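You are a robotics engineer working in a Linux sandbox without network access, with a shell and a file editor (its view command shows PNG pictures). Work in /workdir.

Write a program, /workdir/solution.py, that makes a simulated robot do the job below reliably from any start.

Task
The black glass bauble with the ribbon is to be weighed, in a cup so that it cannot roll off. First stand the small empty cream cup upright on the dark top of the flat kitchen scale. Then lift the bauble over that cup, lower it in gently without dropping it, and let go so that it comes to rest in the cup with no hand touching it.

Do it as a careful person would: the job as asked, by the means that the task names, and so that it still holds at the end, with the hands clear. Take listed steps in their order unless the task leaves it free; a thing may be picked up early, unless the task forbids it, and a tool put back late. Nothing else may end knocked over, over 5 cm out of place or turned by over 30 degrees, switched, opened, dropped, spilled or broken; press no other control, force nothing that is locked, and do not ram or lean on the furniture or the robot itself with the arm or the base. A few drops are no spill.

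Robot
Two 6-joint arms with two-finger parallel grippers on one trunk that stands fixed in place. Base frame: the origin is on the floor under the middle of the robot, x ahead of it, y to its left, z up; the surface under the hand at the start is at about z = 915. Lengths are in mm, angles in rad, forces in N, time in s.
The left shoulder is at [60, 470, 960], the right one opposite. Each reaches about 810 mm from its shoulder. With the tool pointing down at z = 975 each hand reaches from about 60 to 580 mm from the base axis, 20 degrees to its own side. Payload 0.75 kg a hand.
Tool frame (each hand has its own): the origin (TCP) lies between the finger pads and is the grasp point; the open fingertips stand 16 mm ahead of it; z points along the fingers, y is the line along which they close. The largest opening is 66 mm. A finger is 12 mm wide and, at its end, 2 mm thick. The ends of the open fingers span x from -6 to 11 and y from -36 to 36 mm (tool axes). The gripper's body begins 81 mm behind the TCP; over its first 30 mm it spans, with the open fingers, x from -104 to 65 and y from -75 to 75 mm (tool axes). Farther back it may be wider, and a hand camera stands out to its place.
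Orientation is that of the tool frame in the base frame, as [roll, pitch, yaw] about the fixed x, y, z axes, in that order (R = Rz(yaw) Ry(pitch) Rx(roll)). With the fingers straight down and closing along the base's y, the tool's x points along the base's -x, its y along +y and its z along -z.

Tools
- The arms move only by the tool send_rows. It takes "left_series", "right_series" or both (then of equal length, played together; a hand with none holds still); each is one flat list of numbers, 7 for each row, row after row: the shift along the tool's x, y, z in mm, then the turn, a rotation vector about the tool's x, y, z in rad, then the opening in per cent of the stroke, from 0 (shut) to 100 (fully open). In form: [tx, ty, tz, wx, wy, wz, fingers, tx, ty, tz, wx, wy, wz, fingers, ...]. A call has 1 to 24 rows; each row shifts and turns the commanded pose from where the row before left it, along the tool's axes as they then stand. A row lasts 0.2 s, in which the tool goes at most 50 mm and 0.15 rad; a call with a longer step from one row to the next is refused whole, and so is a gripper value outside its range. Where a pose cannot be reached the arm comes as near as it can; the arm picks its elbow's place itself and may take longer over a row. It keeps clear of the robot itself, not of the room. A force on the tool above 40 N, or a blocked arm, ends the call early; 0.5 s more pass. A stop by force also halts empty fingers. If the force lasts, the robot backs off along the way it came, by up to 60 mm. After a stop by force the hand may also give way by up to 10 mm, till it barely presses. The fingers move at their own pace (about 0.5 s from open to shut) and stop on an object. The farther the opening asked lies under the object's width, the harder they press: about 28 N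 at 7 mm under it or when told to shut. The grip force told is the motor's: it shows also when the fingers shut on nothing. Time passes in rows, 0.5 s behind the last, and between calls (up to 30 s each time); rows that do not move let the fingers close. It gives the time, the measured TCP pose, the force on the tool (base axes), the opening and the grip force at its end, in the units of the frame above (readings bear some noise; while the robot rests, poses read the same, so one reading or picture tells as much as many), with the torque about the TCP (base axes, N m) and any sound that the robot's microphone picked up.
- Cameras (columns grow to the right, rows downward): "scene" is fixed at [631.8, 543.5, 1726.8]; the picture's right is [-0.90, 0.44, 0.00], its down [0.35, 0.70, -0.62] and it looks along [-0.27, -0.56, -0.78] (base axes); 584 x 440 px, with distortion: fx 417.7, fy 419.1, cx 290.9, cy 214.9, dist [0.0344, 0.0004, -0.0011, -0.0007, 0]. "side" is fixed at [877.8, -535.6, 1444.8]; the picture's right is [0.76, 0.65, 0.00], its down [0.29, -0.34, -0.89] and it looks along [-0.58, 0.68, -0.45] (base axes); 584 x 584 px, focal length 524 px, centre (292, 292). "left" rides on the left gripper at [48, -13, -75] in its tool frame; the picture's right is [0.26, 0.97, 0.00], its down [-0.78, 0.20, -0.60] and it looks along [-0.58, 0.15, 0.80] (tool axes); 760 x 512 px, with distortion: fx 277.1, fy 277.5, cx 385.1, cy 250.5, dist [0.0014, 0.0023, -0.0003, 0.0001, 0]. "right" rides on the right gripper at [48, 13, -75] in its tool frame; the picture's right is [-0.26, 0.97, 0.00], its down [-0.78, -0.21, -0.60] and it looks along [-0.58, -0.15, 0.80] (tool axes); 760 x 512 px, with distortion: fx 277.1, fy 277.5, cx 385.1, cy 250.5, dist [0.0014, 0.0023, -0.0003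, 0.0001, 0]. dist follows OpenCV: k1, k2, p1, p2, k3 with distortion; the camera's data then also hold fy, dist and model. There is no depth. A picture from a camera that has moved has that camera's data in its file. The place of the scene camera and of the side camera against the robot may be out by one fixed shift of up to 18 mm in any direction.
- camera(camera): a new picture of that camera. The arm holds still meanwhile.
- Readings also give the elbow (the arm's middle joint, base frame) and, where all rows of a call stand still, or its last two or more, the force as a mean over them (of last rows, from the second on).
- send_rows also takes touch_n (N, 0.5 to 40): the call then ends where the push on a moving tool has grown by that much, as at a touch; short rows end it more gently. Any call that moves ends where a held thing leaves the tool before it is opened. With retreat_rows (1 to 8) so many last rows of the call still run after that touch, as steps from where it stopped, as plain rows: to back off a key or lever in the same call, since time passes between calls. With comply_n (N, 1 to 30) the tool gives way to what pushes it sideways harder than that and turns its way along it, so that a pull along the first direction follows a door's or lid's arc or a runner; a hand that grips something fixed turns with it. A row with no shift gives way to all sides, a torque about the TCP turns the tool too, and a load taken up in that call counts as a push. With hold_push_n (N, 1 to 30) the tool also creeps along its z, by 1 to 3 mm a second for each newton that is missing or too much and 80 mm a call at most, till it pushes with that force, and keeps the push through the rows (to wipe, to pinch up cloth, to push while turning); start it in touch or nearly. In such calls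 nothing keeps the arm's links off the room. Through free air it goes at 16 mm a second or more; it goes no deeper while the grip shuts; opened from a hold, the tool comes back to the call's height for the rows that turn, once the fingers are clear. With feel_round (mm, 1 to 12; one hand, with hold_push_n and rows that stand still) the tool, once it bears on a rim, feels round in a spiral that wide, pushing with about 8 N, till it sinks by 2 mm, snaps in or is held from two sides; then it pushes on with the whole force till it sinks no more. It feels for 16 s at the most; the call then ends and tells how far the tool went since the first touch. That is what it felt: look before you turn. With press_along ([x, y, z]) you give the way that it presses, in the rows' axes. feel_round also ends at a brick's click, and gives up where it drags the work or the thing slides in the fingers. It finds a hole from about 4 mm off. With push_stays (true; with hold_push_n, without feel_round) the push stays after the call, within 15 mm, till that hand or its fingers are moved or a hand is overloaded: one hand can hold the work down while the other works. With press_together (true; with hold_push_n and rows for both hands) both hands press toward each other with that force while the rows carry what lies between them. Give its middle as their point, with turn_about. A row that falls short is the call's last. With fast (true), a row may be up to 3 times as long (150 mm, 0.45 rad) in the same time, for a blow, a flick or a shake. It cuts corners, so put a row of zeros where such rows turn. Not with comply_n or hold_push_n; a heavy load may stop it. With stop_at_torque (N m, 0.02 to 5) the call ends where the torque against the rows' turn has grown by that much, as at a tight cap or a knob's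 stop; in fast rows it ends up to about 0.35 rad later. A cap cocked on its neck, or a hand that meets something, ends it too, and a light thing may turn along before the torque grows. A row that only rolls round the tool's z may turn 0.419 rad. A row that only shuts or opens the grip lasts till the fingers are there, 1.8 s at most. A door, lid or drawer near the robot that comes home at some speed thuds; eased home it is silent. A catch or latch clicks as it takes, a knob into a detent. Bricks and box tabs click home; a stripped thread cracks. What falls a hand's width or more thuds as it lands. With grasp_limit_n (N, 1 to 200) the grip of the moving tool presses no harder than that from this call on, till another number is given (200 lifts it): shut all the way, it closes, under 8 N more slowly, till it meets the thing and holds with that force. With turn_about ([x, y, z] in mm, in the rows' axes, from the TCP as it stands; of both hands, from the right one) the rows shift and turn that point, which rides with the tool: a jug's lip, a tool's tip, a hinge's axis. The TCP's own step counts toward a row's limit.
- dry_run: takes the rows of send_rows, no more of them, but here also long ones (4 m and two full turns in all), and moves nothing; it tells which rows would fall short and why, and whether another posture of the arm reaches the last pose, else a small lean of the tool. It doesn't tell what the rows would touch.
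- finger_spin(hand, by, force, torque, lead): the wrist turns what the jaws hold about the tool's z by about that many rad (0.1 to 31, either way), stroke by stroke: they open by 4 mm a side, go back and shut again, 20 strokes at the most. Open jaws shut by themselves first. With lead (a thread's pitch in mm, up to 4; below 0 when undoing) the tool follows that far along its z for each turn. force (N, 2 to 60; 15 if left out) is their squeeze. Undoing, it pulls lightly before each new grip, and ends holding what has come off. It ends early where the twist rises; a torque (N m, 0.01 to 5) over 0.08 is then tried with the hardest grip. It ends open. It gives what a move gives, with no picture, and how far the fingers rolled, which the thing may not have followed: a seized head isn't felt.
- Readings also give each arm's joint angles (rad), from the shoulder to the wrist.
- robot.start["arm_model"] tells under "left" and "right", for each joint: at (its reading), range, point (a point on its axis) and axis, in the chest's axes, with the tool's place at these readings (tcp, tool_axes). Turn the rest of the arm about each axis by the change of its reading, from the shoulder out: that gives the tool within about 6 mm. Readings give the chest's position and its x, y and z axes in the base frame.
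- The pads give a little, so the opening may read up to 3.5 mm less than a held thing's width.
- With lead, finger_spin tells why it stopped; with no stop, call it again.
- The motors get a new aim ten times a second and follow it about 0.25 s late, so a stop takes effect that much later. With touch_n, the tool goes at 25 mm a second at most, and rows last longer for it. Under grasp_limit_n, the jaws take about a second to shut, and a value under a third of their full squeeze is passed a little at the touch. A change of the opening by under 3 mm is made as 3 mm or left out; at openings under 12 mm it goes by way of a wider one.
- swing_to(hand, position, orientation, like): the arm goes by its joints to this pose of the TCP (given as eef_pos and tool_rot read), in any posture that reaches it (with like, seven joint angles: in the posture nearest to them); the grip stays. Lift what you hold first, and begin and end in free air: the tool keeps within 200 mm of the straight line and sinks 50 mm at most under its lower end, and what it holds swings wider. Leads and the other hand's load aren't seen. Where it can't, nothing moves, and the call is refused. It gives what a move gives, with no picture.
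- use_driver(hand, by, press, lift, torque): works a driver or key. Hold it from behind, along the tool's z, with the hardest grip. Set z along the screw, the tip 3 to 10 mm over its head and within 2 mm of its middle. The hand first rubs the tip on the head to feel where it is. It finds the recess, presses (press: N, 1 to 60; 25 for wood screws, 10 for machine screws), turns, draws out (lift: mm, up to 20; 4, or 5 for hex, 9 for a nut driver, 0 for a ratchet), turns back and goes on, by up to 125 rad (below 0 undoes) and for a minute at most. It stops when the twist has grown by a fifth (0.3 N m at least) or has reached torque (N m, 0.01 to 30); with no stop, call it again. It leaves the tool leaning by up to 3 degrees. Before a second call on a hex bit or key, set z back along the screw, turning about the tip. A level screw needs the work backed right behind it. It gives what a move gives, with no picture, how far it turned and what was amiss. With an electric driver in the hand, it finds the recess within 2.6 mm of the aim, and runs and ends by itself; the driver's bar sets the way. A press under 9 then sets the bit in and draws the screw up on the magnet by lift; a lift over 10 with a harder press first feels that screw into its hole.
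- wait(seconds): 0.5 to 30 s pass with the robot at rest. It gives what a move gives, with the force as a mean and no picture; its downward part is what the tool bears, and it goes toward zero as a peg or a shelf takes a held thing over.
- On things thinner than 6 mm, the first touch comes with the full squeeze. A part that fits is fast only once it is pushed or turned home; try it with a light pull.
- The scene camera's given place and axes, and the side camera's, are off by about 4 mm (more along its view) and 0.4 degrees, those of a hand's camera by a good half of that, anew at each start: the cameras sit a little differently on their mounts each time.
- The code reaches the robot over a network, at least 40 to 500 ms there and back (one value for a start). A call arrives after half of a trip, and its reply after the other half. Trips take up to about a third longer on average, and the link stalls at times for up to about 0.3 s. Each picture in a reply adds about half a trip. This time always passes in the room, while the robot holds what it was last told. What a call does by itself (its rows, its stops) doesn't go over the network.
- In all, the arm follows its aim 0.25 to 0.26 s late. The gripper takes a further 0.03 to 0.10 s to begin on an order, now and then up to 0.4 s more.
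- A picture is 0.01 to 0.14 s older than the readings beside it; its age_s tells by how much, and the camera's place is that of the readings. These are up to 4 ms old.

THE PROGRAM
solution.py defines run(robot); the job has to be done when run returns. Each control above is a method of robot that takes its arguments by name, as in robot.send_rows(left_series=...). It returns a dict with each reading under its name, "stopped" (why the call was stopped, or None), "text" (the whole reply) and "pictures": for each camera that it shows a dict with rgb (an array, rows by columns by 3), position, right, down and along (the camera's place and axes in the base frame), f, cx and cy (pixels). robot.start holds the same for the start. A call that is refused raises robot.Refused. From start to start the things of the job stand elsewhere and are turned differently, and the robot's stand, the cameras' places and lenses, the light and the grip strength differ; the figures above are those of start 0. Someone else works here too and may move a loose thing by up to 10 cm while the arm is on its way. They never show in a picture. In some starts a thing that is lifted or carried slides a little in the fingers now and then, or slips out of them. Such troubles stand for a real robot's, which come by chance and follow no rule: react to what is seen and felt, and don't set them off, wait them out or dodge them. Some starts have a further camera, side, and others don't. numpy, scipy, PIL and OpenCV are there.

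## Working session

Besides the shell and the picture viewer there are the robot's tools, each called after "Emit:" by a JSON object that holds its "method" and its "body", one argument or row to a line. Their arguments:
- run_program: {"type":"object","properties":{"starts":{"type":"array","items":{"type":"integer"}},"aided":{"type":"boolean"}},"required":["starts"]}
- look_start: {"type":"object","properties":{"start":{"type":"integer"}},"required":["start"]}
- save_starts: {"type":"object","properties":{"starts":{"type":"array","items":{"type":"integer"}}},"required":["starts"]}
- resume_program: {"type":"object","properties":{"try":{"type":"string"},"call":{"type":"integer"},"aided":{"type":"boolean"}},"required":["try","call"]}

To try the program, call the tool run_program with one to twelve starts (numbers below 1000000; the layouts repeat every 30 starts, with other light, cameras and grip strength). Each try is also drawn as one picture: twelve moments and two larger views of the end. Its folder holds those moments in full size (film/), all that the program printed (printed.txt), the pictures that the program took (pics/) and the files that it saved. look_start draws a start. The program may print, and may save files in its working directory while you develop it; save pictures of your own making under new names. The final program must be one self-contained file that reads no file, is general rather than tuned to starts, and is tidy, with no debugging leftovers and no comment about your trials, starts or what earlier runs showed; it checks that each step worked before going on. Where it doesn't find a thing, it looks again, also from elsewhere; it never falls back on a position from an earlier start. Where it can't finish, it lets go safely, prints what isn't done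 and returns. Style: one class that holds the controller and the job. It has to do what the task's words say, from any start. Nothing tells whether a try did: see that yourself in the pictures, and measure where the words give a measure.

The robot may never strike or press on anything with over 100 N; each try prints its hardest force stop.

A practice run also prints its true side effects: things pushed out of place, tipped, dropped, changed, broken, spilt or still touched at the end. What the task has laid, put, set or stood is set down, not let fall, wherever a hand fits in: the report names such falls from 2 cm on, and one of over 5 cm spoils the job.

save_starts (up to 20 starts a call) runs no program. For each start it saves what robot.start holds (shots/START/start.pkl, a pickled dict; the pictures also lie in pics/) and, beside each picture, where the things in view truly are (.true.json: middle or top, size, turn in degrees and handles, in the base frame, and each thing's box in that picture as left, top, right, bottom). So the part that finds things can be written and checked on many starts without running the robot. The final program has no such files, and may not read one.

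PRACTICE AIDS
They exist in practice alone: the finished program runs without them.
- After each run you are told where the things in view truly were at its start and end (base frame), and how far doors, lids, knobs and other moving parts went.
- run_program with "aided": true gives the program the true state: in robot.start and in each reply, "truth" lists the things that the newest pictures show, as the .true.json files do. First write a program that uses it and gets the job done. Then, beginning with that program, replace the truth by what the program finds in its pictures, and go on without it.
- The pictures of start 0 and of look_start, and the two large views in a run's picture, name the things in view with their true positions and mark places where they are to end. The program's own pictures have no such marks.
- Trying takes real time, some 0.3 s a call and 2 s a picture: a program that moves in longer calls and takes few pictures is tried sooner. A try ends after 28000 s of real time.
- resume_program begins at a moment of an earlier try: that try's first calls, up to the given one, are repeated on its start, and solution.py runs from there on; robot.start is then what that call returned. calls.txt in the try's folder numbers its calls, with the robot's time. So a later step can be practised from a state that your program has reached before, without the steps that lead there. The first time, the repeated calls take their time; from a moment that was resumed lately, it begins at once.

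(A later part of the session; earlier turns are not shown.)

```bash
cd /workdir && cat part_vis.py && cat build.sh && cat debug.py
```

```text
from types import SimpleNamespace

import cv2
import numpy as np
from scipy.optimize import least_squares
from scipy.spatial.transform import Rotation

UP = np.array([0.0, 0.0, 1.0])
COUNTER = 915.0
CUP_RADIUS, CUP_HEIGHT, CUP_WALL, CUP_FLOOR = 39.5, 66.0, 3.6, 5.0
BALL_RADIUS = 22.5
SCALE_HALF, SCALE_HEIGHT = np.array([85.0, 110.0]), 18.0
MAP_CELL, MAP_ORIGIN, MAP_SHAPE = 2.0, np.array([150.0, -750.0]), (450, 750)


def unit(v):
    return v / np.maximum(np.linalg.norm(v, axis=-1, keepdims=True), 1e-9)


def make_view(picture):
    """A picture freed of distortion, as log brightness and tints, with its camera."""
    matrix = np.array([[picture["f"], 0, picture["cx"]],
                       [0, picture.get("fy", picture["f"]), picture["cy"]], [0, 0, 1]], float)
    rgb = np.asarray(picture["rgb"], np.float32)
    maps = cv2.initUndistortRectifyMap(matrix, np.array(picture.get("dist", np.zeros(5)), float),
                                       None, matrix, rgb.shape[1::-1], cv2.CV_32FC1)
    rgb = cv2.remap(rgb, *maps, cv2.INTER_CUBIC, borderMode=cv2.BORDER_REPLICATE)
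    red, green, blue = cv2.split(np.log(np.maximum(rgb, 0) + 12))
    u, _, vt = np.linalg.svd(np.c_[picture["right"], picture["down"], picture["along"]])
    return SimpleNamespace(
        matrix=matrix, f=matrix[0, 0], pos=np.array(picture["position"], float), axes=u @ vt,
        layers={"light": 0.35 * red + 0.5 * green + 0.15 * blue, "green": green - 0.75 * red - 0.25 * blue},
        blurred={})


def project(view, points):
    q = (points - view.pos) @ (view.axes @ view.matrix.T)
    return q[..., :2] / np.maximum(q[..., 2:], 1.0)


def in_view(view, places):
    pixels = project(view, places[..., :3] + 30 * UP)
    ahead = (places[..., :3] - view.pos) @ view.axes[:, 2] > 40
    return ahead & np.all((pixels > 0) & (pixels < view.layers["light"].shape[::-1]), -1)


def sample(view, pixels, blur, layer="light"):
    """Values at these pixels; not-a-number outside the picture."""
    key = layer, round(2 * np.log2(max(blur, 0.5)))
    if key not in view.blurred:
        view.blurred[key] = cv2.GaussianBlur(view.layers[layer], (0, 0), 2 ** (key[1] / 2))
    grid = np.clip(pixels, -9, 9999).astype(np.float32).reshape(len(pixels), -1, 2)
    return cv2.remap(view.blurred[key], grid, None, cv2.INTER_LINEAR,
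                     borderValue=np.nan).reshape(pixels.shape[:-1])


def across(view, curve, offsets, blur, layer="light"):
    """Values beside each point of a curve, at offsets in pixels, positive away from its middle."""
    pixels = project(view, curve)
    normal = unit(np.gradient(pixels, axis=1))[..., ::-1] * [1, -1]
    turn = np.sum((pixels - pixels.mean(1, keepdims=True)) * normal, (1, 2))
    normal *= np.where(turn < 0, -1, 1)[:, None, None]
    return [sample(view, pixels + normal * np.reshape(o, (-1, 1, 1)), blur, layer) for o in offsets]


def share(values):
    """Mean for each candidate over what is in view; it fades where much is out of view."""
    values = values.reshape(len(values), -1)
    return np.nansum(values, 1) / np.maximum(np.isfinite(values).sum(1), 0.7 * values.shape[1])


def evenness(values, tolerance):
    return share(1 / (1 + (np.diff(values, axis=-1) / tolerance) ** 2))


def facing(view, foot, axis):
    """Unit vectors across an axis: toward the camera, and sideways."""
    side = unit(np.cross(axis, view.pos - foot))
    return np.cross(side, axis)[:, None], side[:, None]


def zoom(view, points):
    """Pixels to a millimetre at these points."""
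    return view.f / np.maximum((points - view.pos) @ view.axes[:, 2], 40)


def cup_likeness(view, places):
    foot, axis = places[:, :3], unit(places[:, 3:])
    front, side = facing(view, foot, axis)
    k = zoom(view, foot + 50 * axis)
    blur = 0.7 * np.median(k)

    def arc(radius, height, angles):
        return (foot + height * axis)[:, None] + radius * (
            np.cos(angles)[:, None] * front + np.sin(angles)[:, None] * side)

    whole = np.linspace(-3.08, 3.08, 48)
    width = np.maximum(3.2 * k, 1.8)
    lip = arc(CUP_RADIUS - CUP_WALL / 2, CUP_HEIGHT, whole)
    inner, top, outer, hollow = across(view, lip, [-width, 0 * width, width, -2 * width], blur)
    wall = np.stack([project(view, arc(CUP_RADIUS, h, np.linspace(-1.2, 1.2, 17))) for h in (22, 34, 46)], 1)
    within, beyond = across(view, cup_outline(view, foot, axis), [-0.7 * width, 0.7 * width], blur)
    mouth = project(view, arc(18, CUP_HEIGHT, whole[::4]))
    label = share(sample(view, mouth, blur, "green") - sample(view, project(view, lip[:, ::4]), blur, "green"))
    return (3 * share(np.tanh((top - inner) / 0.1)) + share(np.tanh((top - outer) / 0.1))
            + 1.2 * share(np.tanh(np.abs(within - beyond) / 0.25))
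            + evenness(hollow, 0.05) - evenness(top, 0.08) + 0.7 * evenness(sample(view, wall, blur), 0.05)
            + 0.7 * evenness(within, 0.05) - 0.4 * evenness(beyond, 0.05)
            + 0.7 * evenness(sample(view, mouth, blur), 0.08) - 2 * np.clip((label - 0.015) / 0.04, 0, 1))


CUP_PROFILE = np.array([[39, 60], [38.8, 52], [38.6, 44], [38.5, 36], [38.2, 28], [37.8, 20], [36.8, 13]])


def cup_outline(view, foot, axis):
    """The cup's two flanks and the near edge of its foot, as one curve."""
    front, side = facing(view, foot, axis)
    away = np.sum((view.pos - foot)[:, None] * front, -1)
    graze = np.arccos(np.clip(CUP_RADIUS / away, 0, 0.9))
    n = len(CUP_PROFILE)
    bend = np.linspace(-0.85, 0.85, 15)
    angles = graze * np.r_[-np.ones(n), bend, np.ones(n)]
    radius = np.r_[CUP_PROFILE[:, 0], 34 + 3 * bend ** 4, CUP_PROFILE[::-1, 0]]
    height = np.r_[CUP_PROFILE[:, 1], 4 + 6 * bend ** 4, CUP_PROFILE[::-1, 1]]
    return foot[:, None] + height[:, None] * axis[:, None] + radius[:, None] * (
        np.cos(angles)[..., None] * front + np.sin(angles)[..., None] * side)


def cup_edges(view, places, width):
    """How well the outline lies on edges, at a tolerance in millimetres: for views from close by."""
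    foot, axis = places[:, :3], unit(places[:, 3:])
    front, side = facing(view, foot, axis)
    k = width * zoom(view, foot + 45 * axis)
    blur = 0.4 * np.median(k)
    angles = np.linspace(-3.08, 3.08, 32)[:, None]
    radius = CUP_RADIUS - 0.8 - (CUP_WALL - 1.6) * (np.cos(angles) > 0)
    rim = (foot + CUP_HEIGHT * axis)[:, None] + radius * (np.cos(angles) * front + np.sin(angles) * side)
    inner, outer = across(view, rim, [-k, k], blur)
    deep, within, beyond = across(view, cup_outline(view, foot, axis), [-3 * k, -k, k], blur)
    flank = np.tanh(np.abs(within - beyond) / 0.25) - np.tanh(np.abs(deep - within) / 0.25)
    return 0.7 * share(flank) + 0.3 * share(np.tanh(np.abs(inner - outer) / 0.25))


def mouth_contrast(view, place):
    """The sharpest change of brightness across the cup's mouth: slight while the cup is empty."""
    front, side = (way[0, 0] for way in facing(view, place[None, :3], UP))
    ahead, aside = np.mgrid[-12:13:4, -26:27:2][..., None]
    mouth = place[:3] + CUP_HEIGHT * UP
    light = sample(view, project(view, mouth + ahead * front + aside * side), zoom(view, mouth))
    return np.median(np.nan_to_num(np.abs(light[:, 3:] - light[:, :-3])).max(1))


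def bauble_outline(view, foot, axis):
    """The edge of the ball and the two edges of the neck, as one curve."""
    centre = foot + BALL_RADIUS * axis
    sight = centre - view.pos
    _, side = facing(view, centre, axis)
    down = np.cross(unit(sight)[:, None], side)
    down *= -np.sign(np.sum(down * axis[:, None], -1, keepdims=True))
    swell = 1 / np.sqrt(np.maximum(1 - BALL_RADIUS ** 2 / np.sum(sight ** 2, -1), 0.5))[:, None, None]
    angles = np.linspace(-2.55, 2.55, 32)[:, None]
    ball = centre[:, None] + BALL_RADIUS * swell * (np.cos(angles) * down + np.sin(angles) * side)
    heights = np.linspace(50, 80, 7)[:, None]
    spine, half = foot[:, None] + heights * axis[:, None], (10.6 - heights / 40) * side
    return np.concatenate([(spine - half)[:, ::-1], ball, spine + half], 1)


def bauble_likeness(view, places):
    foot, axis = places[:, :3], unit(places[:, 3:])
    k = zoom(view, foot + 30 * axis)
    blur = 0.7 * np.median(k)
    width = np.maximum(3 * k, 1.5)
    curve = bauble_outline(view, foot, axis)
    deep, within, beyond, far = across(view, curve, [-3.5 * width, -width, width, 3.5 * width], blur)
    ball, neck = slice(7, 39), np.r_[0:7, 39:46]
    step = np.tanh((beyond - within) / 0.3)
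    spine, bow = (sample(view, project(view, foot[:, None] + heights[:, None] * axis[:, None]), blur)
                  for heights in (np.linspace(40, 72, 8), np.linspace(90, 106, 5)))
    return (2 * share(step[:, ball]) + 1.5 * share(step[:, neck]) + share(np.tanh((far - deep)[:, ball] / 0.4))
            + 0.6 * evenness(spine, 0.06) - 2.2 * evenness(far[:, ball], 0.06)
            + 0.4 * share(np.tanh((bow - np.mean(spine, 1, keepdims=True)) / 0.4)))


def bauble_edges(view, places, width):
    """How well the outline lies on edges, at a tolerance in millimetres: for views from close by."""
    foot, axis = places[:, :3], unit(places[:, 3:])
    k = width * zoom(view, foot + 30 * axis)
    within, beyond = across(view, bauble_outline(view, foot, axis), [-k, k], 0.4 * np.median(k))
    step = np.tanh((beyond - within) / 0.3)
    return 0.7 * share(step[:, np.r_[7:19, 27:39]]) + 0.3 * share(np.abs(step[:, np.r_[0:7, 39:46]]))


def on_scale(places, points):
    """Points of the scale's top, given across it and toward its display."""
    ahead = unit(places[:, None, 3:])
    a, b = np.asarray(points, float).T[..., None]
    return places[:, None, :3] + a * np.cross(ahead, UP) + b * ahead + SCALE_HEIGHT * UP


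def scale_outline():
    corner = 19
    angles = np.linspace(0, np.pi / 2, 4)
    a, b = SCALE_HALF - corner
    quarter = np.r_[np.c_[np.full(7, a + corner), np.linspace(6, b - 12, 7)],
                    np.c_[a + corner * np.cos(angles), b + corner * np.sin(angles)],
                    np.c_[np.linspace(a - 12, 6, 5), np.full(5, b + corner)]]
    half = np.r_[quarter, quarter[::-1] * [-1, 1]]
    return np.r_[half, -half]


def scale_likeness(view, places):
    k = zoom(view, places[:, :3])
    blur = 0.7 * np.median(k)
    edge = scale_outline()
    width = np.maximum(1.8 * k, 1.2)

    def at(points):
        return sample(view, project(view, on_scale(places, points)), blur)

    within, beyond = across(view, on_scale(places, edge), [-width, width], blur)
    button = at([[-55, 80], [-49, 87], [-55, 94], [-61, 87]])
    around = at([[-55, 68], [-38, 87], [-55, 103], [-73, 87]])
    display = at(np.c_[np.linspace(-20, 20, 9), np.full(9, 87)])
    return (3 * share(np.tanh(np.abs(within - beyond) / 0.25)) + 0.5 * evenness(within, 0.05)
            + evenness(at(edge * (1 - 9 / SCALE_HALF)), 0.04) + evenness(at(edge * 0.5), 0.03)
            - 2 * evenness(at(edge * (1 + 10 / SCALE_HALF)), 0.05)
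            + 0.7 * share(np.tanh(np.abs(around - button) / 0.25)) - 0.7 * evenness(display, 0.05))


def in_batches(function, places):
    return np.concatenate([function(places[i:i + 3000]) for i in range(0, len(places), 3000)])


def climb(score, place, spread, rounds=6):
    """The best place near a first guess, by ever finer clouds of trials."""
    random = np.random.default_rng(0)
    free = np.flatnonzero(spread)
    count = 25 * len(free) ** 2
    shape = np.diag(np.asarray(spread, float)[free] ** 2)
    for _ in range(rounds):
        trials = np.tile(place, (count, 1))
        trials[1:, free] += random.multivariate_normal(np.zeros(len(free)), shape, count - 1)
        values = score(trials)
        best = np.argsort(-values)[:count // 10]
        place = trials[best[0]]
        steps = (trials[best] - place)[:, free]
        shape = 0.1 * shape + steps.T @ steps / len(steps)
    return place, values[best[0]]


def refine(edges, view, start, leeway):
    """The place near a start whose outline lies best on edges, and how well. A shift by `leeway` costs all merit."""
    def merit(places):
        return edges(view, places, width) - np.linalg.norm(places - start, axis=1) / leeway

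    place = start
    for width, spread in ((4, 5), (2, 2.5), (1, 1.2)):
        place, _ = climb(merit, place, [spread, spread, spread / 2, 0, 0, 0], 5)
    return place, edges(view, place[None], 1)[0]


def peaks(places, values, apart, count):
    chosen = []
    values = values.copy()
    while len(chosen) < count and values.max() > -np.inf:
        chosen.append(places[values.argmax()])
        values[np.linalg.norm(places[:, :2] - chosen[-1][:2], axis=1) < apart] = -np.inf
    return chosen


FINGER_HULL = np.array([[13, -2, 19], [13, 5, 19], [-8, -2, 19], [-8, 5, 19], [16, -2, -30], [19, 30, -35],
                        [19, 60, -50], [14, -2, -60], [-30, -2, -78], [-30, 70, -78], [19, 60, -75]], float)


def hide_fingers(view, tcp, axes, opening):
    """Blank out the fingers in a hand camera's view."""
    for sign in (-1, 1):
        points = tcp + ((FINGER_HULL + [0, opening / 2, 0]) * [1, sign, 1]) @ axes.T
        hull = cv2.convexHull(project(view, points).astype(np.int32))
        for layer in view.layers.values():
            cv2.fillConvexPoly(layer, hull, np.nan)


def lens_error(view, tcp, axes, opening):
    """How far a hand's camera sits from its given place, in tool axes, told by the outline of the fingers."""
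    corners = np.array([[-9.3, 0, -30], [-0.5, 0, 16], [9, 0, 16], [20, 12, -30]]) + [0, opening / 2, 0]
    edge = np.concatenate([np.linspace(a, b, n, endpoint=False)[1:]
                           for a, b, n in zip(corners, corners[1:], (14, 6, 14))])

    def sharpness(shifts, width):
        steps = [across(view, tcp + (edge * [1, sign, 1] - shifts[:, None]) @ axes.T, [-width, width], width / 1.5)
                 for sign in (-1, 1)]
        return sum(share(np.tanh((beyond - within) / 0.6)) for within, beyond in steps) / 2

    shift, _ = climb(lambda shifts: sharpness(shifts, 4), np.zeros(3), [2, 2, 3], 4)
    shift, quality = climb(lambda shifts: sharpness(shifts, 1.5), shift, [1, 1, 1], 5)
    return shift if quality > 0.3 and np.abs(shift).max() < 9 else np.zeros(3)


def plan_view(view):
    """The counter's grain as this view shows it from above, and where it shows any."""
    half = MAP_CELL / 2
    corner = np.r_[MAP_ORIGIN - half / 2, COUNTER] - view.pos
    to_picture = view.matrix @ view.axes.T @ np.c_[[0, half, 0], [half, 0, 0], corner]
    fine = cv2.warpPerspective(view.layers["light"], to_picture, (2 * MAP_SHAPE[1], 2 * MAP_SHAPE[0]),
                               flags=cv2.INTER_LINEAR | cv2.WARP_INVERSE_MAP, borderValue=np.nan)
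    light = cv2.resize(fine, MAP_SHAPE[::-1], interpolation=cv2.INTER_AREA)
    x = (MAP_ORIGIN[0] + MAP_CELL * np.arange(MAP_SHAPE[0]) - view.pos[0])[:, None]
    y = MAP_ORIGIN[1] + MAP_CELL * np.arange(MAP_SHAPE[1]) - view.pos[1]
    drop = view.pos[2] - COUNTER
    seen = (np.isfinite(light) & (np.hypot(x, y) < 6 * drop)
            & (x * view.axes[0, 2] + y * view.axes[1, 2] > drop * view.axes[2, 2]))
    light, weight = np.where(seen, light, 0).astype(np.float32), seen.astype(np.float32)
    sharp, soft = (cv2.GaussianBlur(light, (0, 0), s) / (cv2.GaussianBlur(weight, (0, 0), s) + 1e-6)
                   for s in (0.8, 4))
    return np.clip(sharp - soft, -0.3, 0.3) * weight, seen


def graininess(grain):
    """Near 1 on the bare counter, near 0 on smooth things and out of view."""
    fine = grain - cv2.GaussianBlur(grain, (0, 0), 1.5)
    return cv2.GaussianBlur(np.minimum(np.abs(fine) / 0.015, 1), (0, 0), 4)


def grain_matches(grain, seen, counter_map, reach, eye):
    """Points of the counter as a view places them, and where the map has the same grain."""
    half = 11
    whole = cv2.erode(seen.astype(np.uint8), np.ones((2 * half + 1, 2 * half + 1), np.uint8)) > 0
    usable = whole & (graininess(grain) > 0.3)
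    cells = np.argwhere(usable[half::half, half::half]) * half + half
    cells = cells[np.argsort(np.linalg.norm(MAP_ORIGIN + MAP_CELL * cells - eye[:2], axis=1))][:900]
    padded = np.pad(counter_map, reach)
    pairs = []
    for i, j in cells[::1 + len(cells) // 350]:
        span = 2 * (half + reach) + 1
        fit = cv2.matchTemplate(padded[i - half:, j - half:][:span, :span],
                                grain[i - half:i + half + 1, j - half:j + half + 1], cv2.TM_CCOEFF_NORMED)
        a, b = np.unravel_index(fit.argmax(), fit.shape)
        if fit[a, b] > 0.45 and 0 < a < 2 * reach and 0 < b < 2 * reach:
            shift = [n - reach + 0.5 * (low - high) / (low - 2 * top + high - 1e-9)
                     for n, (low, top, high) in ((a, fit[a - 1:a + 2, b]), (b, fit[a, b - 1:b + 2]))]
            pairs.append([[i, j], [i + shift[0], j + shift[1]]])
    pairs = MAP_ORIGIN + MAP_CELL * np.reshape(pairs, (-1, 2, 2))
    pairs = np.concatenate([pairs, np.full((len(pairs), 2, 1), COUNTER)], -1)
    return pairs[:, 0], pairs[:, 1]


def register(view, counter_map):
    """Correct a view's camera pose by matching the counter's grain. Tells whether that worked."""
    given = view.pos, view.axes
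    for reach, tolerance in ((36, 5.0), (8, 2.5), (3, 1.5)):
        placed, mapped = grain_matches(*plan_view(view), counter_map, reach, view.pos)
        pixels = project(view, placed)
        agree = None
        if len(pixels) >= 10:
            agree = cv2.solvePnPRansac(mapped, pixels, view.matrix, None, iterationsCount=600,
                                       reprojectionError=tolerance, flags=cv2.SOLVEPNP_AP3P)[3]
        if agree is None or len(agree) < (8 if reach > 8 else 15):
            view.pos, view.axes = given
            return False
        pos, axes, agree = view.pos, view.axes, agree.ravel()

        def misfit(change):
            view.pos, view.axes = pos + change[:3], Rotation.from_rotvec(change[3:] / 300).as_matrix() @ axes
            return np.r_[(project(view, mapped[agree]) - pixels[agree]).ravel(), change / 40]

        misfit(least_squares(misfit, np.zeros(6), loss="soft_l1", f_scale=0.6).x)
    turn = Rotation.from_matrix(view.axes @ given[1].T).magnitude()
    if turn > 0.3 or np.linalg.norm(view.pos - given[0]) > 90:
        view.pos, view.axes = given
        return False
    return True


def extend_map(counter_map, view):
    """The map with its blank parts filled from a registered view."""
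    grain, _ = plan_view(view)
    return np.where(graininess(grain) > graininess(counter_map) + 0.2, grain, counter_map)

cd /workdir; cat part_vis.py part_job.py > core.py; cat core.py debug.py > solution.py; python -m py_compile solution.py && echo built


# ---- development only ----
import pickle as _pickle, time as _time, traceback as _tb
np.set_printoptions(precision=2, suppress=True, linewidth=200)
_LOG, _EV = [], []
_print, _file = print, open("trace.txt", "w")


def print(*a):
    _print(*a, file=_file, flush=True)
    if str(a[0]).startswith(("Setback", "Done", "Not done", "Traceback", "real", "The ", "   !!")):
        _print(*a)


class _Robot:
    def __init__(s, robot):
        s.r, s.start, s.Refused, s.n = robot, robot.start, robot.Refused, 0
        _LOG.append(("start", {}, robot.start))

    def __getattr__(s, name):
        def call(**kw):
            reply = getattr(s.r, name)(**kw)
            s.n += 1
            _LOG.append((name, kw, {k: v for k, v in reply.items() if k != "text" or reply["stopped"] or "sound" in v}))
            if reply["stopped"] or "sound" in reply["text"]:
                print("   !!", s.n, reply["stopped"], [l for l in reply["text"].split("\n") if "sound" in l])
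            return reply
        return call


def _truth(name):
    key = {"cup": "tasting cup", "bauble": "glass bauble", "scale": "kitchen scale"}[name]
    for t in next(l[2] for l in _LOG[::-1] if l[2].get("pictures")).get("truth", []):
        if t["name"] == key:
            return np.r_[t["centre"][:2], t["foot_top_z"][0], t["tilt"]]


def _wrap(name, show):
    old = getattr(Weighing, name, None)
    if old is None:
        return

    def new(self, *a, **kw):
        try:
            out = old(self, *a, **kw)
        except Setback as e:
            print(f"{self.robot.n:3d} {name} raised: {e} {_Q[0]} true cup {_truth('cup')} bauble {_truth('bauble')}")
            raise
        text = show(self, out, *a, **kw)
        if text:
            print(f"{self.robot.n:3d} {name} {text}")
        return out
    setattr(Weighing, name, new)


def _look(self, v, hand):
    _EV.append(dict(n=self.robot.n, hand=hand.name, pos=v.pos, axes=v.axes, tcp=v.tcp, tool=v.tool, placed=v.placed, hold=None if hand.hold is None else hand.hold.copy(),
                    opening=self.readings[hand.name + "_grip_width"], places={t.name: t.place for t in (self.cup, self.bauble, self.scale)}))
    r = self.readings
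    return (f"{hand.name[0]} {'' if v.placed else 'UNPLACED'} tcp {np.round(v.tcp, 1)} lag {np.round(1e3 * self.lag(hand)).astype(int)} shift {np.round(hand.shift, 1)} "
            f"tw {np.round(np.degrees(Rotation.from_matrix(hand.twist).as_rotvec()), 1)} t/r {np.round(np.degrees(self.pose(hand)[3:]))} F {np.round(r[hand.name + '_contact_force'])} "
            f"w {r[hand.name + '_grip_width']} {r[hand.name + '_finger_force']}")


def _upd(self, hand):
    _EV[-1].update(hold=None if hand.hold is None else hand.hold.copy(), places={t.name: t.place for t in (self.cup, self.bauble, self.scale)})


def _held(self, v, thing, hand, *a, **kw):
    _upd(self, hand)
    v = self.views[hand.name]
    return f"hold {hand.hold} foot {np.round(v.tcp + v.tool @ hand.hold[:3], 1)} axis {v.tool @ hand.hold[3:]} {_Q[0]} true {_truth(thing.name)}"


_fit, _refine, _mouth, _Q = Weighing.fit, refine, mouth_contrast, [""]


def refine(edges, view, start, leeway):
    out = _refine(edges, view, start, leeway)
    _Q[0] = f"q {edges(view, start[None], 1)[0]:.2f}->{out[1]:.2f} by {np.round((out[0] - start)[:3], 1)}"
    return out


def mouth_contrast(view, place):
    out = _mouth(view, place)
    print(f"    mouth {out:.2f} {_Q[0]}")
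    return out


_wrap("look", _look)
_wrap("watch", lambda self, v, thing, hand, *a, **k: _upd(self, hand) or f"{thing.name} {thing.place[:3]} {_Q[0]} true {_truth(thing.name)}")
_wrap("watch_held", _held)
_wrap("search", lambda self, ok, thing, m, r, *a, **k: f"{thing.name} r {r} {ok} {thing.place}")
_wrap("find_again", lambda self, ok, thing: thing.place is not None and f"{thing.name} {ok} {thing.place} {[(n, round(float(_fit(self, thing, v, thing.place)[1]), 2)) for n, v in self.views.items()]}")
_wrap("plan", lambda self, out, thing: f"{thing.name} {out[0].name} hold {out[1]} tilt {np.degrees(np.arccos(-out[1][5])):.0f} spot {out[2]}")
_wrap("lower", lambda self, out, hand, depth: f"{depth:.1f} late {out:.1f} cup {_truth('cup')} bauble {_truth('bauble')} z {self.pose(hand)[2]:.1f} lag {1e3 * self.lag(hand)[1]:.0f}")
_wrap("calibrate", lambda self, out: f"{[(h.shift, h.true_lens - h.lens) for h in self.hands]} {list(self.views)}")


def run(robot):
    t = _time.time()
    job = Weighing(_Robot(robot))
    try:
        job.run()
    except Exception:
        print(_tb.format_exc())
    print("real", round(_time.time() - t), "clock", job.readings["clock"], "calls", job.robot.n)
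    for name, kw, reply in _LOG:
        reply["pictures"] = {c: {k: v for k, v in p.items() if k != "rgb"} for c, p in reply.get("pictures", {}).items()}
    _pickle.dump((_LOG, _EV, job.counter_map.astype(np.float16), job.fixed_cameras, [vars(h) for h in job.hands]), open("log.pkl", "wb"))
```

```bash
cd /workdir && sed -n 315,368p part_job.py; cat runs/009_start32/trace.txt | cut -c1-260
```

```text
            if register(view, self.counter_map):
                self.views["side"] = view
                self.counter_map = extend_map(self.counter_map, view)
        self.fixed_cameras = {name: (view.pos, view.axes) for name, view in self.views.items()}
        for hand in self.hands:
            view = self.hand_view(hand, pictures[hand.name])
            if view.placed:
                self.views[hand.name] = view
                self.counter_map = extend_map(self.counter_map, view)

    def calibrate(self):
        """Shift and size the map so that it agrees with where the arms read their hands to be."""
        self.map_counter()
        placed = [hand for hand in self.hands if hand.name in self.views]
        if placed:
            read = np.array([self.read(hand)[0] for hand in placed])
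            mapped = read + [hand.shift for hand in placed]
            true_foot, foot = (np.r_[points[:, :2].mean(0), COUNTER] for points in (read, mapped))
            size = np.clip(np.linalg.norm(mapped - foot) / np.linalg.norm(read - true_foot), 0.97, 1.03)
            self.fixed_cameras = {name: (true_foot + (position - foot) / size, axes)
                                  for name, (position, axes) in self.fixed_cameras.items()}
            for hand in self.hands:
                hand.shift = np.zeros(3)
            self.map_counter()

    # Finding things

    def off_scale(self, points):
        """How far these points lie outside the scale's outline, seen from above."""
        ahead = unit(self.scale.place[3:])
        local = (points[..., :3] - self.scale.place[:3]) @ np.c_[np.cross(ahead, UP), ahead]
        return np.max(np.abs(local) - SCALE_HALF, -1)

    def trial_places(self, thing, middle, radius):
        step = 10 if thing is self.scale else 4
        low, high = np.maximum(middle[:2] - radius, [220, -650]), np.minimum(middle[:2] + radius, [820, 650])
        x, y = np.meshgrid(*(np.arange(a, b + 1, step) for a, b in zip(low, high)))
        feet = np.c_[x.ravel(), y.ravel(), np.full(x.size, COUNTER)]
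        if thing is self.scale:
            return np.concatenate([np.c_[feet, np.tile([np.cos(a), np.sin(a), 0], (len(feet), 1))]
                                   for a in np.radians(np.arange(0, 180, 10))])
        feet[self.off_scale(feet) < 0, 2] += SCALE_HEIGHT
        return np.c_[feet, np.tile(UP, (len(feet), 1))]

    def fit(self, thing, view, place, spread=3.0, depth=0.0):
        """The best place for a thing near a guess, and how much it looks like it: 0 by chance, 1 as a rule."""
        turn = 0.015 * spread * np.abs(np.cross(place[3:], UP))
        place, score = climb(lambda places: thing.likeness(view, places), place,
                             np.r_[spread, spread, depth, turn * (turn == turn.max())])
        return np.r_[place[:3], unit(place[3:])], (score - thing.chance) / (thing.typical - thing.chance)

    def weigh_up(self, thing, guess):
        """The evidence of all views for a thing near this guess, and its place in the most telling one."""
        fits = [(*self.fit(thing, view, guess), zoom(view, guess[:3]))
  0 calibrate [(array([-0.7 ,  4.94,  3.85]), array([ 3.11, -0.34, -4.7 ])), (array([ 2.6 , -1.69,  1.47]), array([-1.39, -0.25,  0.22]))] ['scene', 'side', 'left', 'right']
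  0 search scale r inf True [516.41 -47.93 915.    -0.01   1.     0.  ]
  0 search cup r inf True [ 468.96 -269.36  915.      0.      0.      1.  ]
  0 search bauble r inf True [433.33 265.77 915.     0.     0.     1.  ]
  0 plan cup right hold [ 34.   -36.7   52.23  -0.5   -0.    -0.87] tilt 30 spot None
  3 look r  tcp [ 393.2 -275.8 1103.3] lag [-1 18 -5  4  5] shift [ 4.2 -1.9  0.8] tw [-1.  -0.2  1.7] t/r [31. -2.] F [10.  8.  6.] w 44.0 0.0
  3 find_again cup True [ 469.88 -270.79  915.      0.      0.      1.  ] [('right', 1.08)]
  6 look r  tcp [ 429.5 -254.2 1026. ] lag [  0 -14  -6   7   7] shift [ 5.1 -2.3  0.4] tw [-0.8 -0.2  1.9] t/r [30. -3.] F [2. 0. 8.] w 44.0 0.1
  6 watch cup [ 467.67 -270.79  918.31] q 0.46->0.68 by [-2.2  0.   3.3] true [ 464. -268.  915.    0.]
  8 look r  tcp [ 451.3 -238.6  979.3] lag [  0 -13  -7   9   7] shift [ 5.1 -2.7 -0.3] tw [-0.7 -0.2  2. ] t/r [30. -3.] F [ 3. -0.  6.] w 44.0 0.1
  8 watch cup [ 467.23 -270.22  918.25] q 0.52->0.61 by [-0.4  0.6 -0.1] true [ 464. -268.  915.    0.]
 10 look r UNPLACED tcp [ 451.  -237.4  977.1] lag [ 3 -9 -3  1  0] shift [ 5.1 -2.7 -0.3] tw [-0.7 -0.2  2. ] t/r [30. -4.] F [-1.  0.  7.] w 4.4 29.6
 10 watch_held hold [ 32.38 -36.05  50.56  -0.5   -0.    -0.87] foot [ 468.4 -269.1  917.1] axis [ 0. -0.  1.] q -0.08->0.58 by [ 1.2 -0.3  1.2] true [ 464. -267.  915.    0.]
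 13 look r  tcp [ 448.3 -239.7 1006.8] lag [ 2 30 -2  3  6] shift [ 4.9 -3.3  0.1] tw [-0.8 -0.2  2. ] t/r [33. -3.] F [10.  7. -5.] w 4.4 30.1
 13 watch_held hold [ 32.38 -36.05  50.56  -0.5   -0.    -0.87] foot [ 468.8 -269.2  946.7] axis [-0.05 -0.04  1.  ] q 0.47->0.48 by [ 0.1 -0.1  0.1] true [ 464. -268.  941.    4.]
 16 find_again scale True [516.41 -47.93 915.    -0.01   1.     0.  ] [('scene', 0.77), ('side', 0.74)]
 17 look r  tcp [ 404.5  -90.4 1033.9] lag [-2 -7  8  2  3] shift [ 2.7 -0.4  0.3] tw [-0.8 -0.   1.8] t/r [31. -3.] F [-7. -7. -1.] w 4.4 30.0
 17 watch_held hold [ 32.38 -36.05  50.56  -0.5   -0.    -0.87] foot [ 431.2 -115.   974. ] axis [-0.02 -0.02  1.  ] q 0.51->0.51 by [0.  0.  0.1] true [ 429. -115.  969.    2.]
 20 find_again scale True [516.41 -47.93 915.    -0.01   1.     0.  ] [('scene', 0.59), ('side', 0.46)]
 21 look r  tcp [ 476.9  -22.  1015.4] lag [ 4 -6 10  1  2] shift [ 4.5  0.6 -0.2] tw [-0.9 -0.2  1.6] t/r [32. -3.] F [-17. -19.  -9.] w 4.4 29.9
 21 watch_held hold [ 32.38 -36.05  50.56  -0.5   -0.    -0.87] foot [504.1 -46.1 955.5] axis [-0.03 -0.03  1.  ] q 0.64->0.65 by [-0.2  0.1  0.1] true [500. -47. 951.   2.]
 26 lower 22.6 late -2.8 cup [500. -47. 951.   2.] bauble [432. 262. 915.   0.] z 995.9 lag 3
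 39 look r  tcp [ 431.   -72.7 1119.2] lag [ 0 32 -2  5 -1] shift [3.9 2.  0.7] tw [-0.8 -0.1  1.5] t/r [30. -4.] F [ 3.  3. -4.] w 65.9 0.1
    mouth 0.06 q -0.13->0.83 by [3.1 2.4 5.8]
 39 find_again cup True [508.6  -45.21 933.     0.     0.     1.  ] [('scene', 0.82), ('side', 1.14), ('right', 1.01)]
 39 find_again bauble True [433.33 265.77 915.     0.     0.     1.  ] [('scene', 1.16), ('side', 1.45), ('right', -1.67)]
 39 plan bauble left hold [57.99  0.   29.59 -0.91 -0.   -0.41] tilt 66 spot None
 42 look l  tcp [ 319.   339.1 1039.1] lag [ 2 -9 -4  6  5] shift [ 3.1  7.5 -5.2] tw [-0.8  1.6 -1.1] t/r [69. -0.] F [-1.  1. 10.] w 65.9 0.1
 42 find_again bauble True [425.3  271.21 915.     0.     0.     1.  ] [('left', 1.11)]
 45 look l  tcp [ 382.6  305.3 1006.6] lag [ 6 -9  9  9  5] shift [ 7.3 14.5 -5.7] tw [-1.6  1.7 -1.9] t/r [68. -0.] F [-10.   6.  -2.] w 65.9 0.1
 45 watch raised: the bauble is not where it was q 0.39->0.50 by [-0.5 -0.9 -2.6] true cup [503. -46. 933.   0.] bauble [432. 262. 915.   0.]
 51 look l  tcp [ 254.9  370.  1071.3] lag [  9 -12  18 -15   8] shift [ 0.1  8.7 -2.2] tw [ 0.4  1.5 -2.3] t/r [39.  1.] F [ -7.   2. -10.] w 65.9 0.1
Setback: the bauble is not where it was.
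 51 find_again cup True [508.6  -45.21 933.     0.     0.     1.  ] [('scene', 0.84), ('side', 1.12), ('left', -1.75)]
 51 find_again bauble True [433.49 271.71 915.     0.     0.     1.  ] [('scene', 1.13), ('side', 1.38), ('left', 1.06)]
 51 plan bauble left hold [57.99  0.   29.59 -0.91 -0.   -0.41] tilt 66 spot None
 53 look l  tcp [ 316.2  339.2 1049.3] lag [  5 -17  -8  14   9] shift [ 3.4  7.8 -3.6] tw [-0.4  1.5 -1.4] t/r [69.  3.] F [-1.  1.  8.] w 65.9 0.0
 53 find_again bauble True [425.52 271.24 915.     0.     0.     1.  ] [('left', 0.92)]
Setback: something is in the way of the left hand.
 55 search cup r 140 False [508.6  -45.21 933.     0.     0.     1.  ]
 55 find_again cup False [508.6  -45.21 933.     0.     0.     1.  ] [('left', 0.02)]
 55 search scale r 140 False [516.41 -47.93 915.    -0.01   1.     0.  ]
 55 find_again scale False [516.41 -47.93 915.    -0.01   1.     0.  ] [('left', 0.41)]
 55 search scale r inf False [516.41 -47.93 915.    -0.01   1.     0.  ]
 60 look l  tcp [ 243.1  437.2 1217.4] lag [  79 -132  -54  152   72] shift [-1.5  5.9  1.3] tw [2.  1.3 1. ] t/r [20.  4.] F [-1.  3. 10.] w 65.9 0.1
 60 search scale r inf True [516.16 -51.78 915.    -0.     1.     0.  ]
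 60 find_again cup True [508.6  -45.21 933.     0.     0.     1.  ] [('scene', 0.84), ('side', 1.12), ('left', -1.75)]
 60 find_again bauble True [425.52 271.24 915.     0.     0.     1.  ] [('scene', 1.0), ('side', 1.38), ('left', -1.14)]
 60 plan bauble left hold [57.99  0.   29.59 -0.91 -0.   -0.41] tilt 66 spot None
 62 look l  tcp [ 266.9  372.4 1073.4] lag [  31 -319  -30  341   33] shift [ 2.2  5.5 -2.7] tw [ 0.4  0.9 -1.3] t/r [69.  2.] F [ 5. -3.  9.] w 65.9 0.0
 62 find_again bauble True [421.21 273.56 915.     0.     0.     1.  ] [('left', 1.01)]
Setback: something is in the way of the left hand.
 63 search cup r 140 False [508.6  -45.21 933.     0.     0.     1.  ]
 63 find_again cup False [508.6  -45.21 933.     0.     0.     1.  ] [('left', 0.13)]
 63 search scale r 140 False [516.16 -51.78 915.    -0.     1.     0.  ]
 63 find_again scale False [516.16 -51.78 915.    -0.     1.     0.  ] [('left', 0.4)]
 63 search scale r inf False [516.16 -51.78 915.    -0.     1.     0.  ]
 68 look l  tcp [ 266.3  428.1 1181. ] lag [ 54 -32  -2 137  50] shift [-1.3  6.6  0.3] tw [2.2 1.4 0.9] t/r [12.  3.] F [ -7.   3. -11.] w 65.9 0.1
 68 search scale r inf True [516.12 -52.25 915.    -0.     1.     0.  ]
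 68 find_again cup True [508.6  -45.21 933.     0.     0.     1.  ] [('scene', 0.84), ('side', 1.13), ('left', -1.75)]
 68 find_again bauble True [433.63 265.3  915.     0.     0.     1.  ] [('scene', 1.14), ('side', 1.4), ('left', -1.67)]
 68 plan bauble left hold [57.99  0.   29.59 -0.91 -0.   -0.41] tilt 66 spot None
 70 look l  tcp [ 285.   364.1 1041.3] lag [  29 -200   -3  314   31] shift [ 1.9  7.9 -1.3] tw [ 0.3  1.1 -1.4] t/r [62.  2.] F [ 7. -1.  8.] w 65.9 0.1
 70 find_again bauble True [422.26 272.41 915.     0.     0.     1.  ] [('left', 1.03)]
Setback: something is in the way of the left hand.
 72 search cup r 140 False [508.6  -45.21 933.     0.     0.     1.  ]
 72 find_again cup False [508.6  -45.21 933.     0.     0.     1.  ] [('left', -0.38)]
 72 search scale r 140 False [516.12 -52.25 915.    -0.     1.     0.  ]
 72 find_again scale False [516.12 -52.25 915.    -0.     1.     0.  ] [('left', 0.3)]
 72 search scale r inf False [516.12 -52.25 915.    -0.     1.     0.  ]
 77 look l  tcp [ 267.4  426.9 1180.7] lag [ 51 -28  -3 134  44] shift [-1.5  6.7  0.8] tw [2.1 1.4 0.9] t/r [12.  2.] F [ -7.   4. -11.] w 65.9 0.1
 77 search scale r inf True [516.27 -52.19 915.    -0.     1.     0.  ]
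 77 find_again cup True [508.6  -45.21 933.     0.     0.     1.  ] [('scene', 0.86), ('side', 1.15), ('left', -1.75)]
 77 find_again bauble True [433.57 265.42 915.     0.     0.     1.  ] [('scene', 1.17), ('side', 1.41), ('left', -1.67)]
 77 plan bauble left hold [57.99  0.   29.59 -0.91 -0.   -0.41] tilt 66 spot None
 79 look l  tcp [ 283.   363.6 1039.2] lag [  23 -211    4  318   28] shift [ 2.   7.9 -2.3] tw [ 0.3  1.2 -1.3] t/r [62.  2.] F [ 7. -4.  7.] w 65.9 0.0
 79 find_again bauble True [422.69 272.92 915.     0.     0.     1.  ] [('left', 0.98)]
Setback: something is in the way of the left hand.
 81 search cup r 140 False [508.6  -45.21 933.     0.     0.     1.  ]
 81 find_again cup False [508.6  -45.21 933.     0.     0.     1.  ] [('left', -0.41)]
 81 search scale r 140 False [516.27 -52.19 915.    -0.     1.     0.  ]
 81 find_again scale False [516.27 -52.19 915.    -0.     1.     0.  ] [('left', 0.35)]
 81 search scale r inf False [516.27 -52.19 915.    -0.     1.     0.  ]
 86 look l  tcp [ 265.6  426.8 1180.7] lag [ 49 -32  -1 137  41] shift [-1.3  6.8  0.6] tw [2.1 1.5 0.9] t/r [12.  2.] F [ -8.   4. -10.] w 65.9 0.0
 86 search scale r inf True [516.45 -52.44 915.     0.     1.     0.  ]
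 86 find_again cup True [508.6  -45.21 933.     0.     0.     1.  ] [('scene', 0.85), ('side', 1.13), ('left', -1.75)]
 86 find_again bauble True [433.5 265.1 915.    0.    0.    1. ] [('scene', 1.15), ('side', 1.4), ('left', -1.67)]
 86 plan bauble left hold [57.99  0.   29.59 -0.91 -0.   -0.41] tilt 66 spot None
 88 look l  tcp [ 284.   363.4 1038.8] lag [  25 -204    4  313   27] shift [ 2.2  8.1 -2.1] tw [ 0.4  1.2 -1.3] t/r [62.  2.] F [ 8. -5.  7.] w 65.9 0.1
 88 find_again bauble True [422.81 272.94 915.     0.     0.     1.  ] [('left', 0.99)]
Setback: something is in the way of the left hand.
 90 search cup r 140 False [508.6  -45.21 933.     0.     0.     1.  ]
 90 find_again cup False [508.6  -45.21 933.     0.     0.     1.  ] [('left', -0.41)]
 90 search scale r 140 False [516.45 -52.44 915.     0.     1.     0.  ]
 90 find_again scale False [516.45 -52.44 915.     0.     1.     0.  ] [('left', 0.4)]
 90 search scale r inf False [516.45 -52.44 915.     0.     1.     0.  ]
 95 look l  tcp [ 266.   426.1 1182.4] lag [ 45 -26 -11 144  36] shift [-1.6  6.6  1. ] tw [2.1 1.5 1. ] t/r [12.  2.] F [ -8.   4. -11.] w 65.9 0.0
 95 search scale r inf True [516.52 -52.45 915.     0.     1.     0.  ]
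 95 find_again cup True [508.6  -45.21 933.     0.     0.     1.  ] [('scene', 0.85), ('side', 1.13), ('left', -1.75)]
 95 find_again bauble True [432.63 271.58 915.     0.     0.     1.  ] [('scene', 1.23), ('side', 1.43), ('left', -1.67)]
 95 plan bauble left hold [57.99  0.   29.59 -0.91 -0.   -0.41] tilt 66 spot None
 97 look l  tcp [ 281.6  366.4 1041. ] lag [  19 -204   -8  327   25] shift [ 1.9  7.7 -1.4] tw [ 0.3  1.3 -1.4] t/r [62.  1.] F [ 7. -5.  7.] w 65.9 0.1
 97 find_again bauble True [422.01 272.58 915.     0.     0.     1.  ] [('left', 0.98)]
Setback: something is in the way of the left hand.
 99 search cup r 140 False [508.6  -45.21 933.     0.     0.     1.  ]
 99 find_again cup False [508.6  -45.21 933.     0.     0.     1.  ] [('left', -0.39)]
 99 search scale r 140 False [516.52 -52.45 915.     0.     1.     0.  ]
 99 find_again scale False [516.52 -52.45 915.     0.     1.     0.  ] [('left', 0.34)]
 99 search scale r inf False [516.52 -52.45 915.     0.     1.     0.  ]
105 look l UNPLACED tcp [ 312.7  196.6 1051.4] lag [ -556   503  1034 -3111   368] shift [ 1.9  7.7 -1.4] tw [ 0.3  1.3 -1.4] t/r [108.  21.] F [  9.  -7. -12.] w 65.9 0.1
105 search scale r inf True [516.25 -52.79 915.    -0.01   1.     0.  ]
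105 find_again cup True [508.6  -45.21 933.     0.     0.     1.  ] [('scene', 0.85), ('side', 1.12), ('left', -1.75)]
105 find_again bauble True [433.59 265.22 915.     0.     0.     1.  ] [('scene', 1.18), ('side', 1.39), ('left', -1.67)]
105 plan bauble left hold [57.99  0.   29.59 -0.91 -0.   -0.41] tilt 66 spot None
109 look l UNPLACED tcp [ 270.3  124.2 1124. ] lag [ -517  1518  -279 -1914   586] shift [ 1.9  7.7 -1.4] tw [ 0.3  1.3 -1.4] t/r [135.  35.] F [-9. 10.  2.] w 65.9 0.1
109 search bauble r 140 False [433.59 265.22 915.     0.     0.     1.  ]
109 find_again bauble False [433.59 265.22 915.     0.     0.     1.  ] [('left', -1.67)]
110 look l UNPLACED tcp [ 271.1  124.  1123.8] lag [ -517  1518  -279 -1914   586] shift [ 1.9  7.7 -1.4] tw [ 0.3  1.3 -1.4] t/r [135.  35.] F [-9. 10.  2.] w 65.9 0.1
110 watch raised: the bauble is not where it was q 0.00->0.00 by [0. 0. 0.] true cup [503. -46. 933.   0.] bauble [432. 262. 915.   0.]
Setback: row 13 steps farther than a row can; nothing moved.
117 search cup r 140 False [508.6  -45.21 933.     0.     0.     1.  ]
117 find_again cup False [508.6  -45.21 933.     0.     0.     1.  ] [('left', -1.75)]
117 search scale r 140 False [516.25 -52.79 915.    -0.01   1.     0.  ]
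117 find_again scale False [516.25 -52.79 915.    -0.01   1.     0.  ] [('left', -1.65)]
117 search scale r inf False [516.25 -52.79 915.    -0.01   1.     0.  ]
Setback: row 12 steps farther than a row can; nothing moved.
The left arm is not parked: row 12 steps farther than a row can; nothing moved.
Not done: the bauble is not in the cup.
real 574 clock 360.9 calls 117
```

```bash
cd /workdir && cat jl.py; OMP_NUM_THREADS=1 python jl.py 009_start32 36 66 | cut -c1-230
```

```text
from rl import *
rd=lambda l,h:(np.array(l[h+'_eef_pos']),Rotation.from_euler('xyz',l[h+'_tool_rot']).as_matrix())
def ik(hand,pose):
    way,r=outward(hand,pose);w=r-200*np.sin(pose[3]);z=pose[2]+200*np.cos(pose[3])-960;s=min(np.hypot(w,z),605.9)
    up=np.arctan2(w,z)-np.arccos((s*s+306**2-300**2)/(2*s*306));bend=np.pi-np.arccos((306**2+300**2-s*s)/(2*306*300))
    return np.array([np.arctan2(way[1],way[0]),up,bend,np.pi-pose[3]-up-bend,pose[4]])
def series(d):
    R=load_run(d);aim={h:rd(R.log[0][2],h) for h in('left','right')};last=R.log[0][2];out=[]
    for n,(name,kw,r) in enumerate(R.log):
        if name!='send_rows':continue
        h='left' if 'left_series' in kw else 'right';p,A=aim[h];H=R.hands[h];c0=ik(H,pose_of(H,p,A));path=[]
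        for row in np.reshape(kw[h+'_series'],(-1,7)):p=p+A@row[:3];A=A@Rotation.from_rotvec(row[3:6]).as_matrix();path.append(ik(H,pose_of(H,p,A)))
        aim[h]=p,A;q=ik(H,pose_of(H,*rd(r,h)));q0=ik(H,pose_of(H,*rd(last,h)))
        out.append(dict(n=n,h=h,c0=c0,c=path[-1],q=q,q0=q0,path=np.array(path),r=r,j=np.array(r[h+'_joint angles']),w=r[h+'_grip_width']));last=r
        if r['stopped']:aim[h]=rd(r,h)
    return out
if __name__=='__main__':
    np.set_printoptions(precision=0,suppress=True,linewidth=200,formatter={'float':lambda x:'%5.0f'%x})
    for o in series(sys.argv[1]):
        if int(sys.argv[2])<=o['n']<=int(sys.argv[3]):
            print('%3d'%o['n'],o['h'][0],'cmd',1e3*(o['c']-o['c0']),'went',1e3*(o['q']-o['q0']),'lag',1e3*(o['q']-o['c']),'q',1e3*o['q'][1:4],1e3*(o['j'][[1,3,5]]+[.196,-.196,0]-o['q'][1:4]),'%.0f'%o['w'])
 36 r cmd [    0     0     0     0     0] went [    1    -0   -14    12     1] lag [   -0    32    -2     5    -1] q [  502   852  1272] [    1    -1     0] 66
 40 r cmd [ -825  -856   688   287    64] went [ -826  -876   687   277    63] lag [   -2    12    -3    -6    -2] q [ -374  1538  1548] [    1     1     2] 66
 41 l cmd [ -497  -495  1156 -1868    -8] went [ -494  -502  1149 -1861    -2] lag [    2    -9    -4     6     5] q [ -637  2515    59] [   -0    -1     2] 66
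 43 l cmd [  -25   407  -109  -283     0] went [  -23   403   -88  -286     1] lag [    5   -13    17     3     6] q [ -233  2426  -228] [    1    -1     1] 66
 44 l cmd [    0    -0   -12     0     0] went [    1     4   -19     7    -1] lag [    6    -9     9     9     5] q [ -230  2407  -221] [    2    -1     1] 66
 46 l cmd [    0   -41     0    -0    -0] went [   -6   -15    -3    -4     1] lag [    0    16     6     5     6] q [ -245  2404  -225] [   -1     1     2] 66
 47 l cmd [    6    -0    -0     0     0] went [    4    -3     0     1     2] lag [   -1    13     6     6     8] q [ -248  2404  -224] [    1    -1     1] 66
 48 l cmd [   -1  -438  -257  1262     8] went [    9  -463  -245  1241     8] lag [    9   -12    18   -15     8] q [ -711  2159  1017] [    1    -1     1] 66
 52 l cmd [   12    53   362  -943    40] went [    8    47   337  -914    41] lag [    5   -17    -8    14     9] q [ -664  2496   103] [    0    -1     2] 66
 54 l cmd [  -19   439   -92  -331   -29] went [   -5   125    -4   -97   -12] lag [   19  -331    80   249    26] q [ -539  2492     6] [    2     0    -1] 66
 55 l cmd [    0  -366     0    -0    -0] went [   -9  -315   -78    40     1] lag [   10  -281     2   288    27] q [ -854  2414    46] [    1    -1    -1] 66
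 56 l cmd [  524   201  -870  1797   -13] went [  665   372  -931  1652    98] lag [  151  -110   -58   144   138] q [ -482  1483  1698] [    3     2     4] 66
 59 l cmd [ -284    65   -67   102     0] went [ -355    44   -63   110   -65] lag [   79  -132   -54   152    72] q [ -438  1420  1808] [    0    -0    -0] 66
 61 l cmd [ -212  -369  1050 -1555    -2] went [ -260  -556  1074 -1366   -41] lag [   31  -319   -30   341    33] q [ -995  2494   442] [    2     1     5] 66
 63 l cmd [   -0  -351     0    -0    -0] went [  -12  -185   -25    -8   -11] lag [   20  -153   -55   333    22] q [-1180  2469   434] [    1    -0    58] 66
 64 l cmd [  496   654  -982  1453     2] went [  556   785  -953  1251    69] lag [   80   -23   -25   131    89] q [ -395  1517  1685] [    1    -1     3] 66
```

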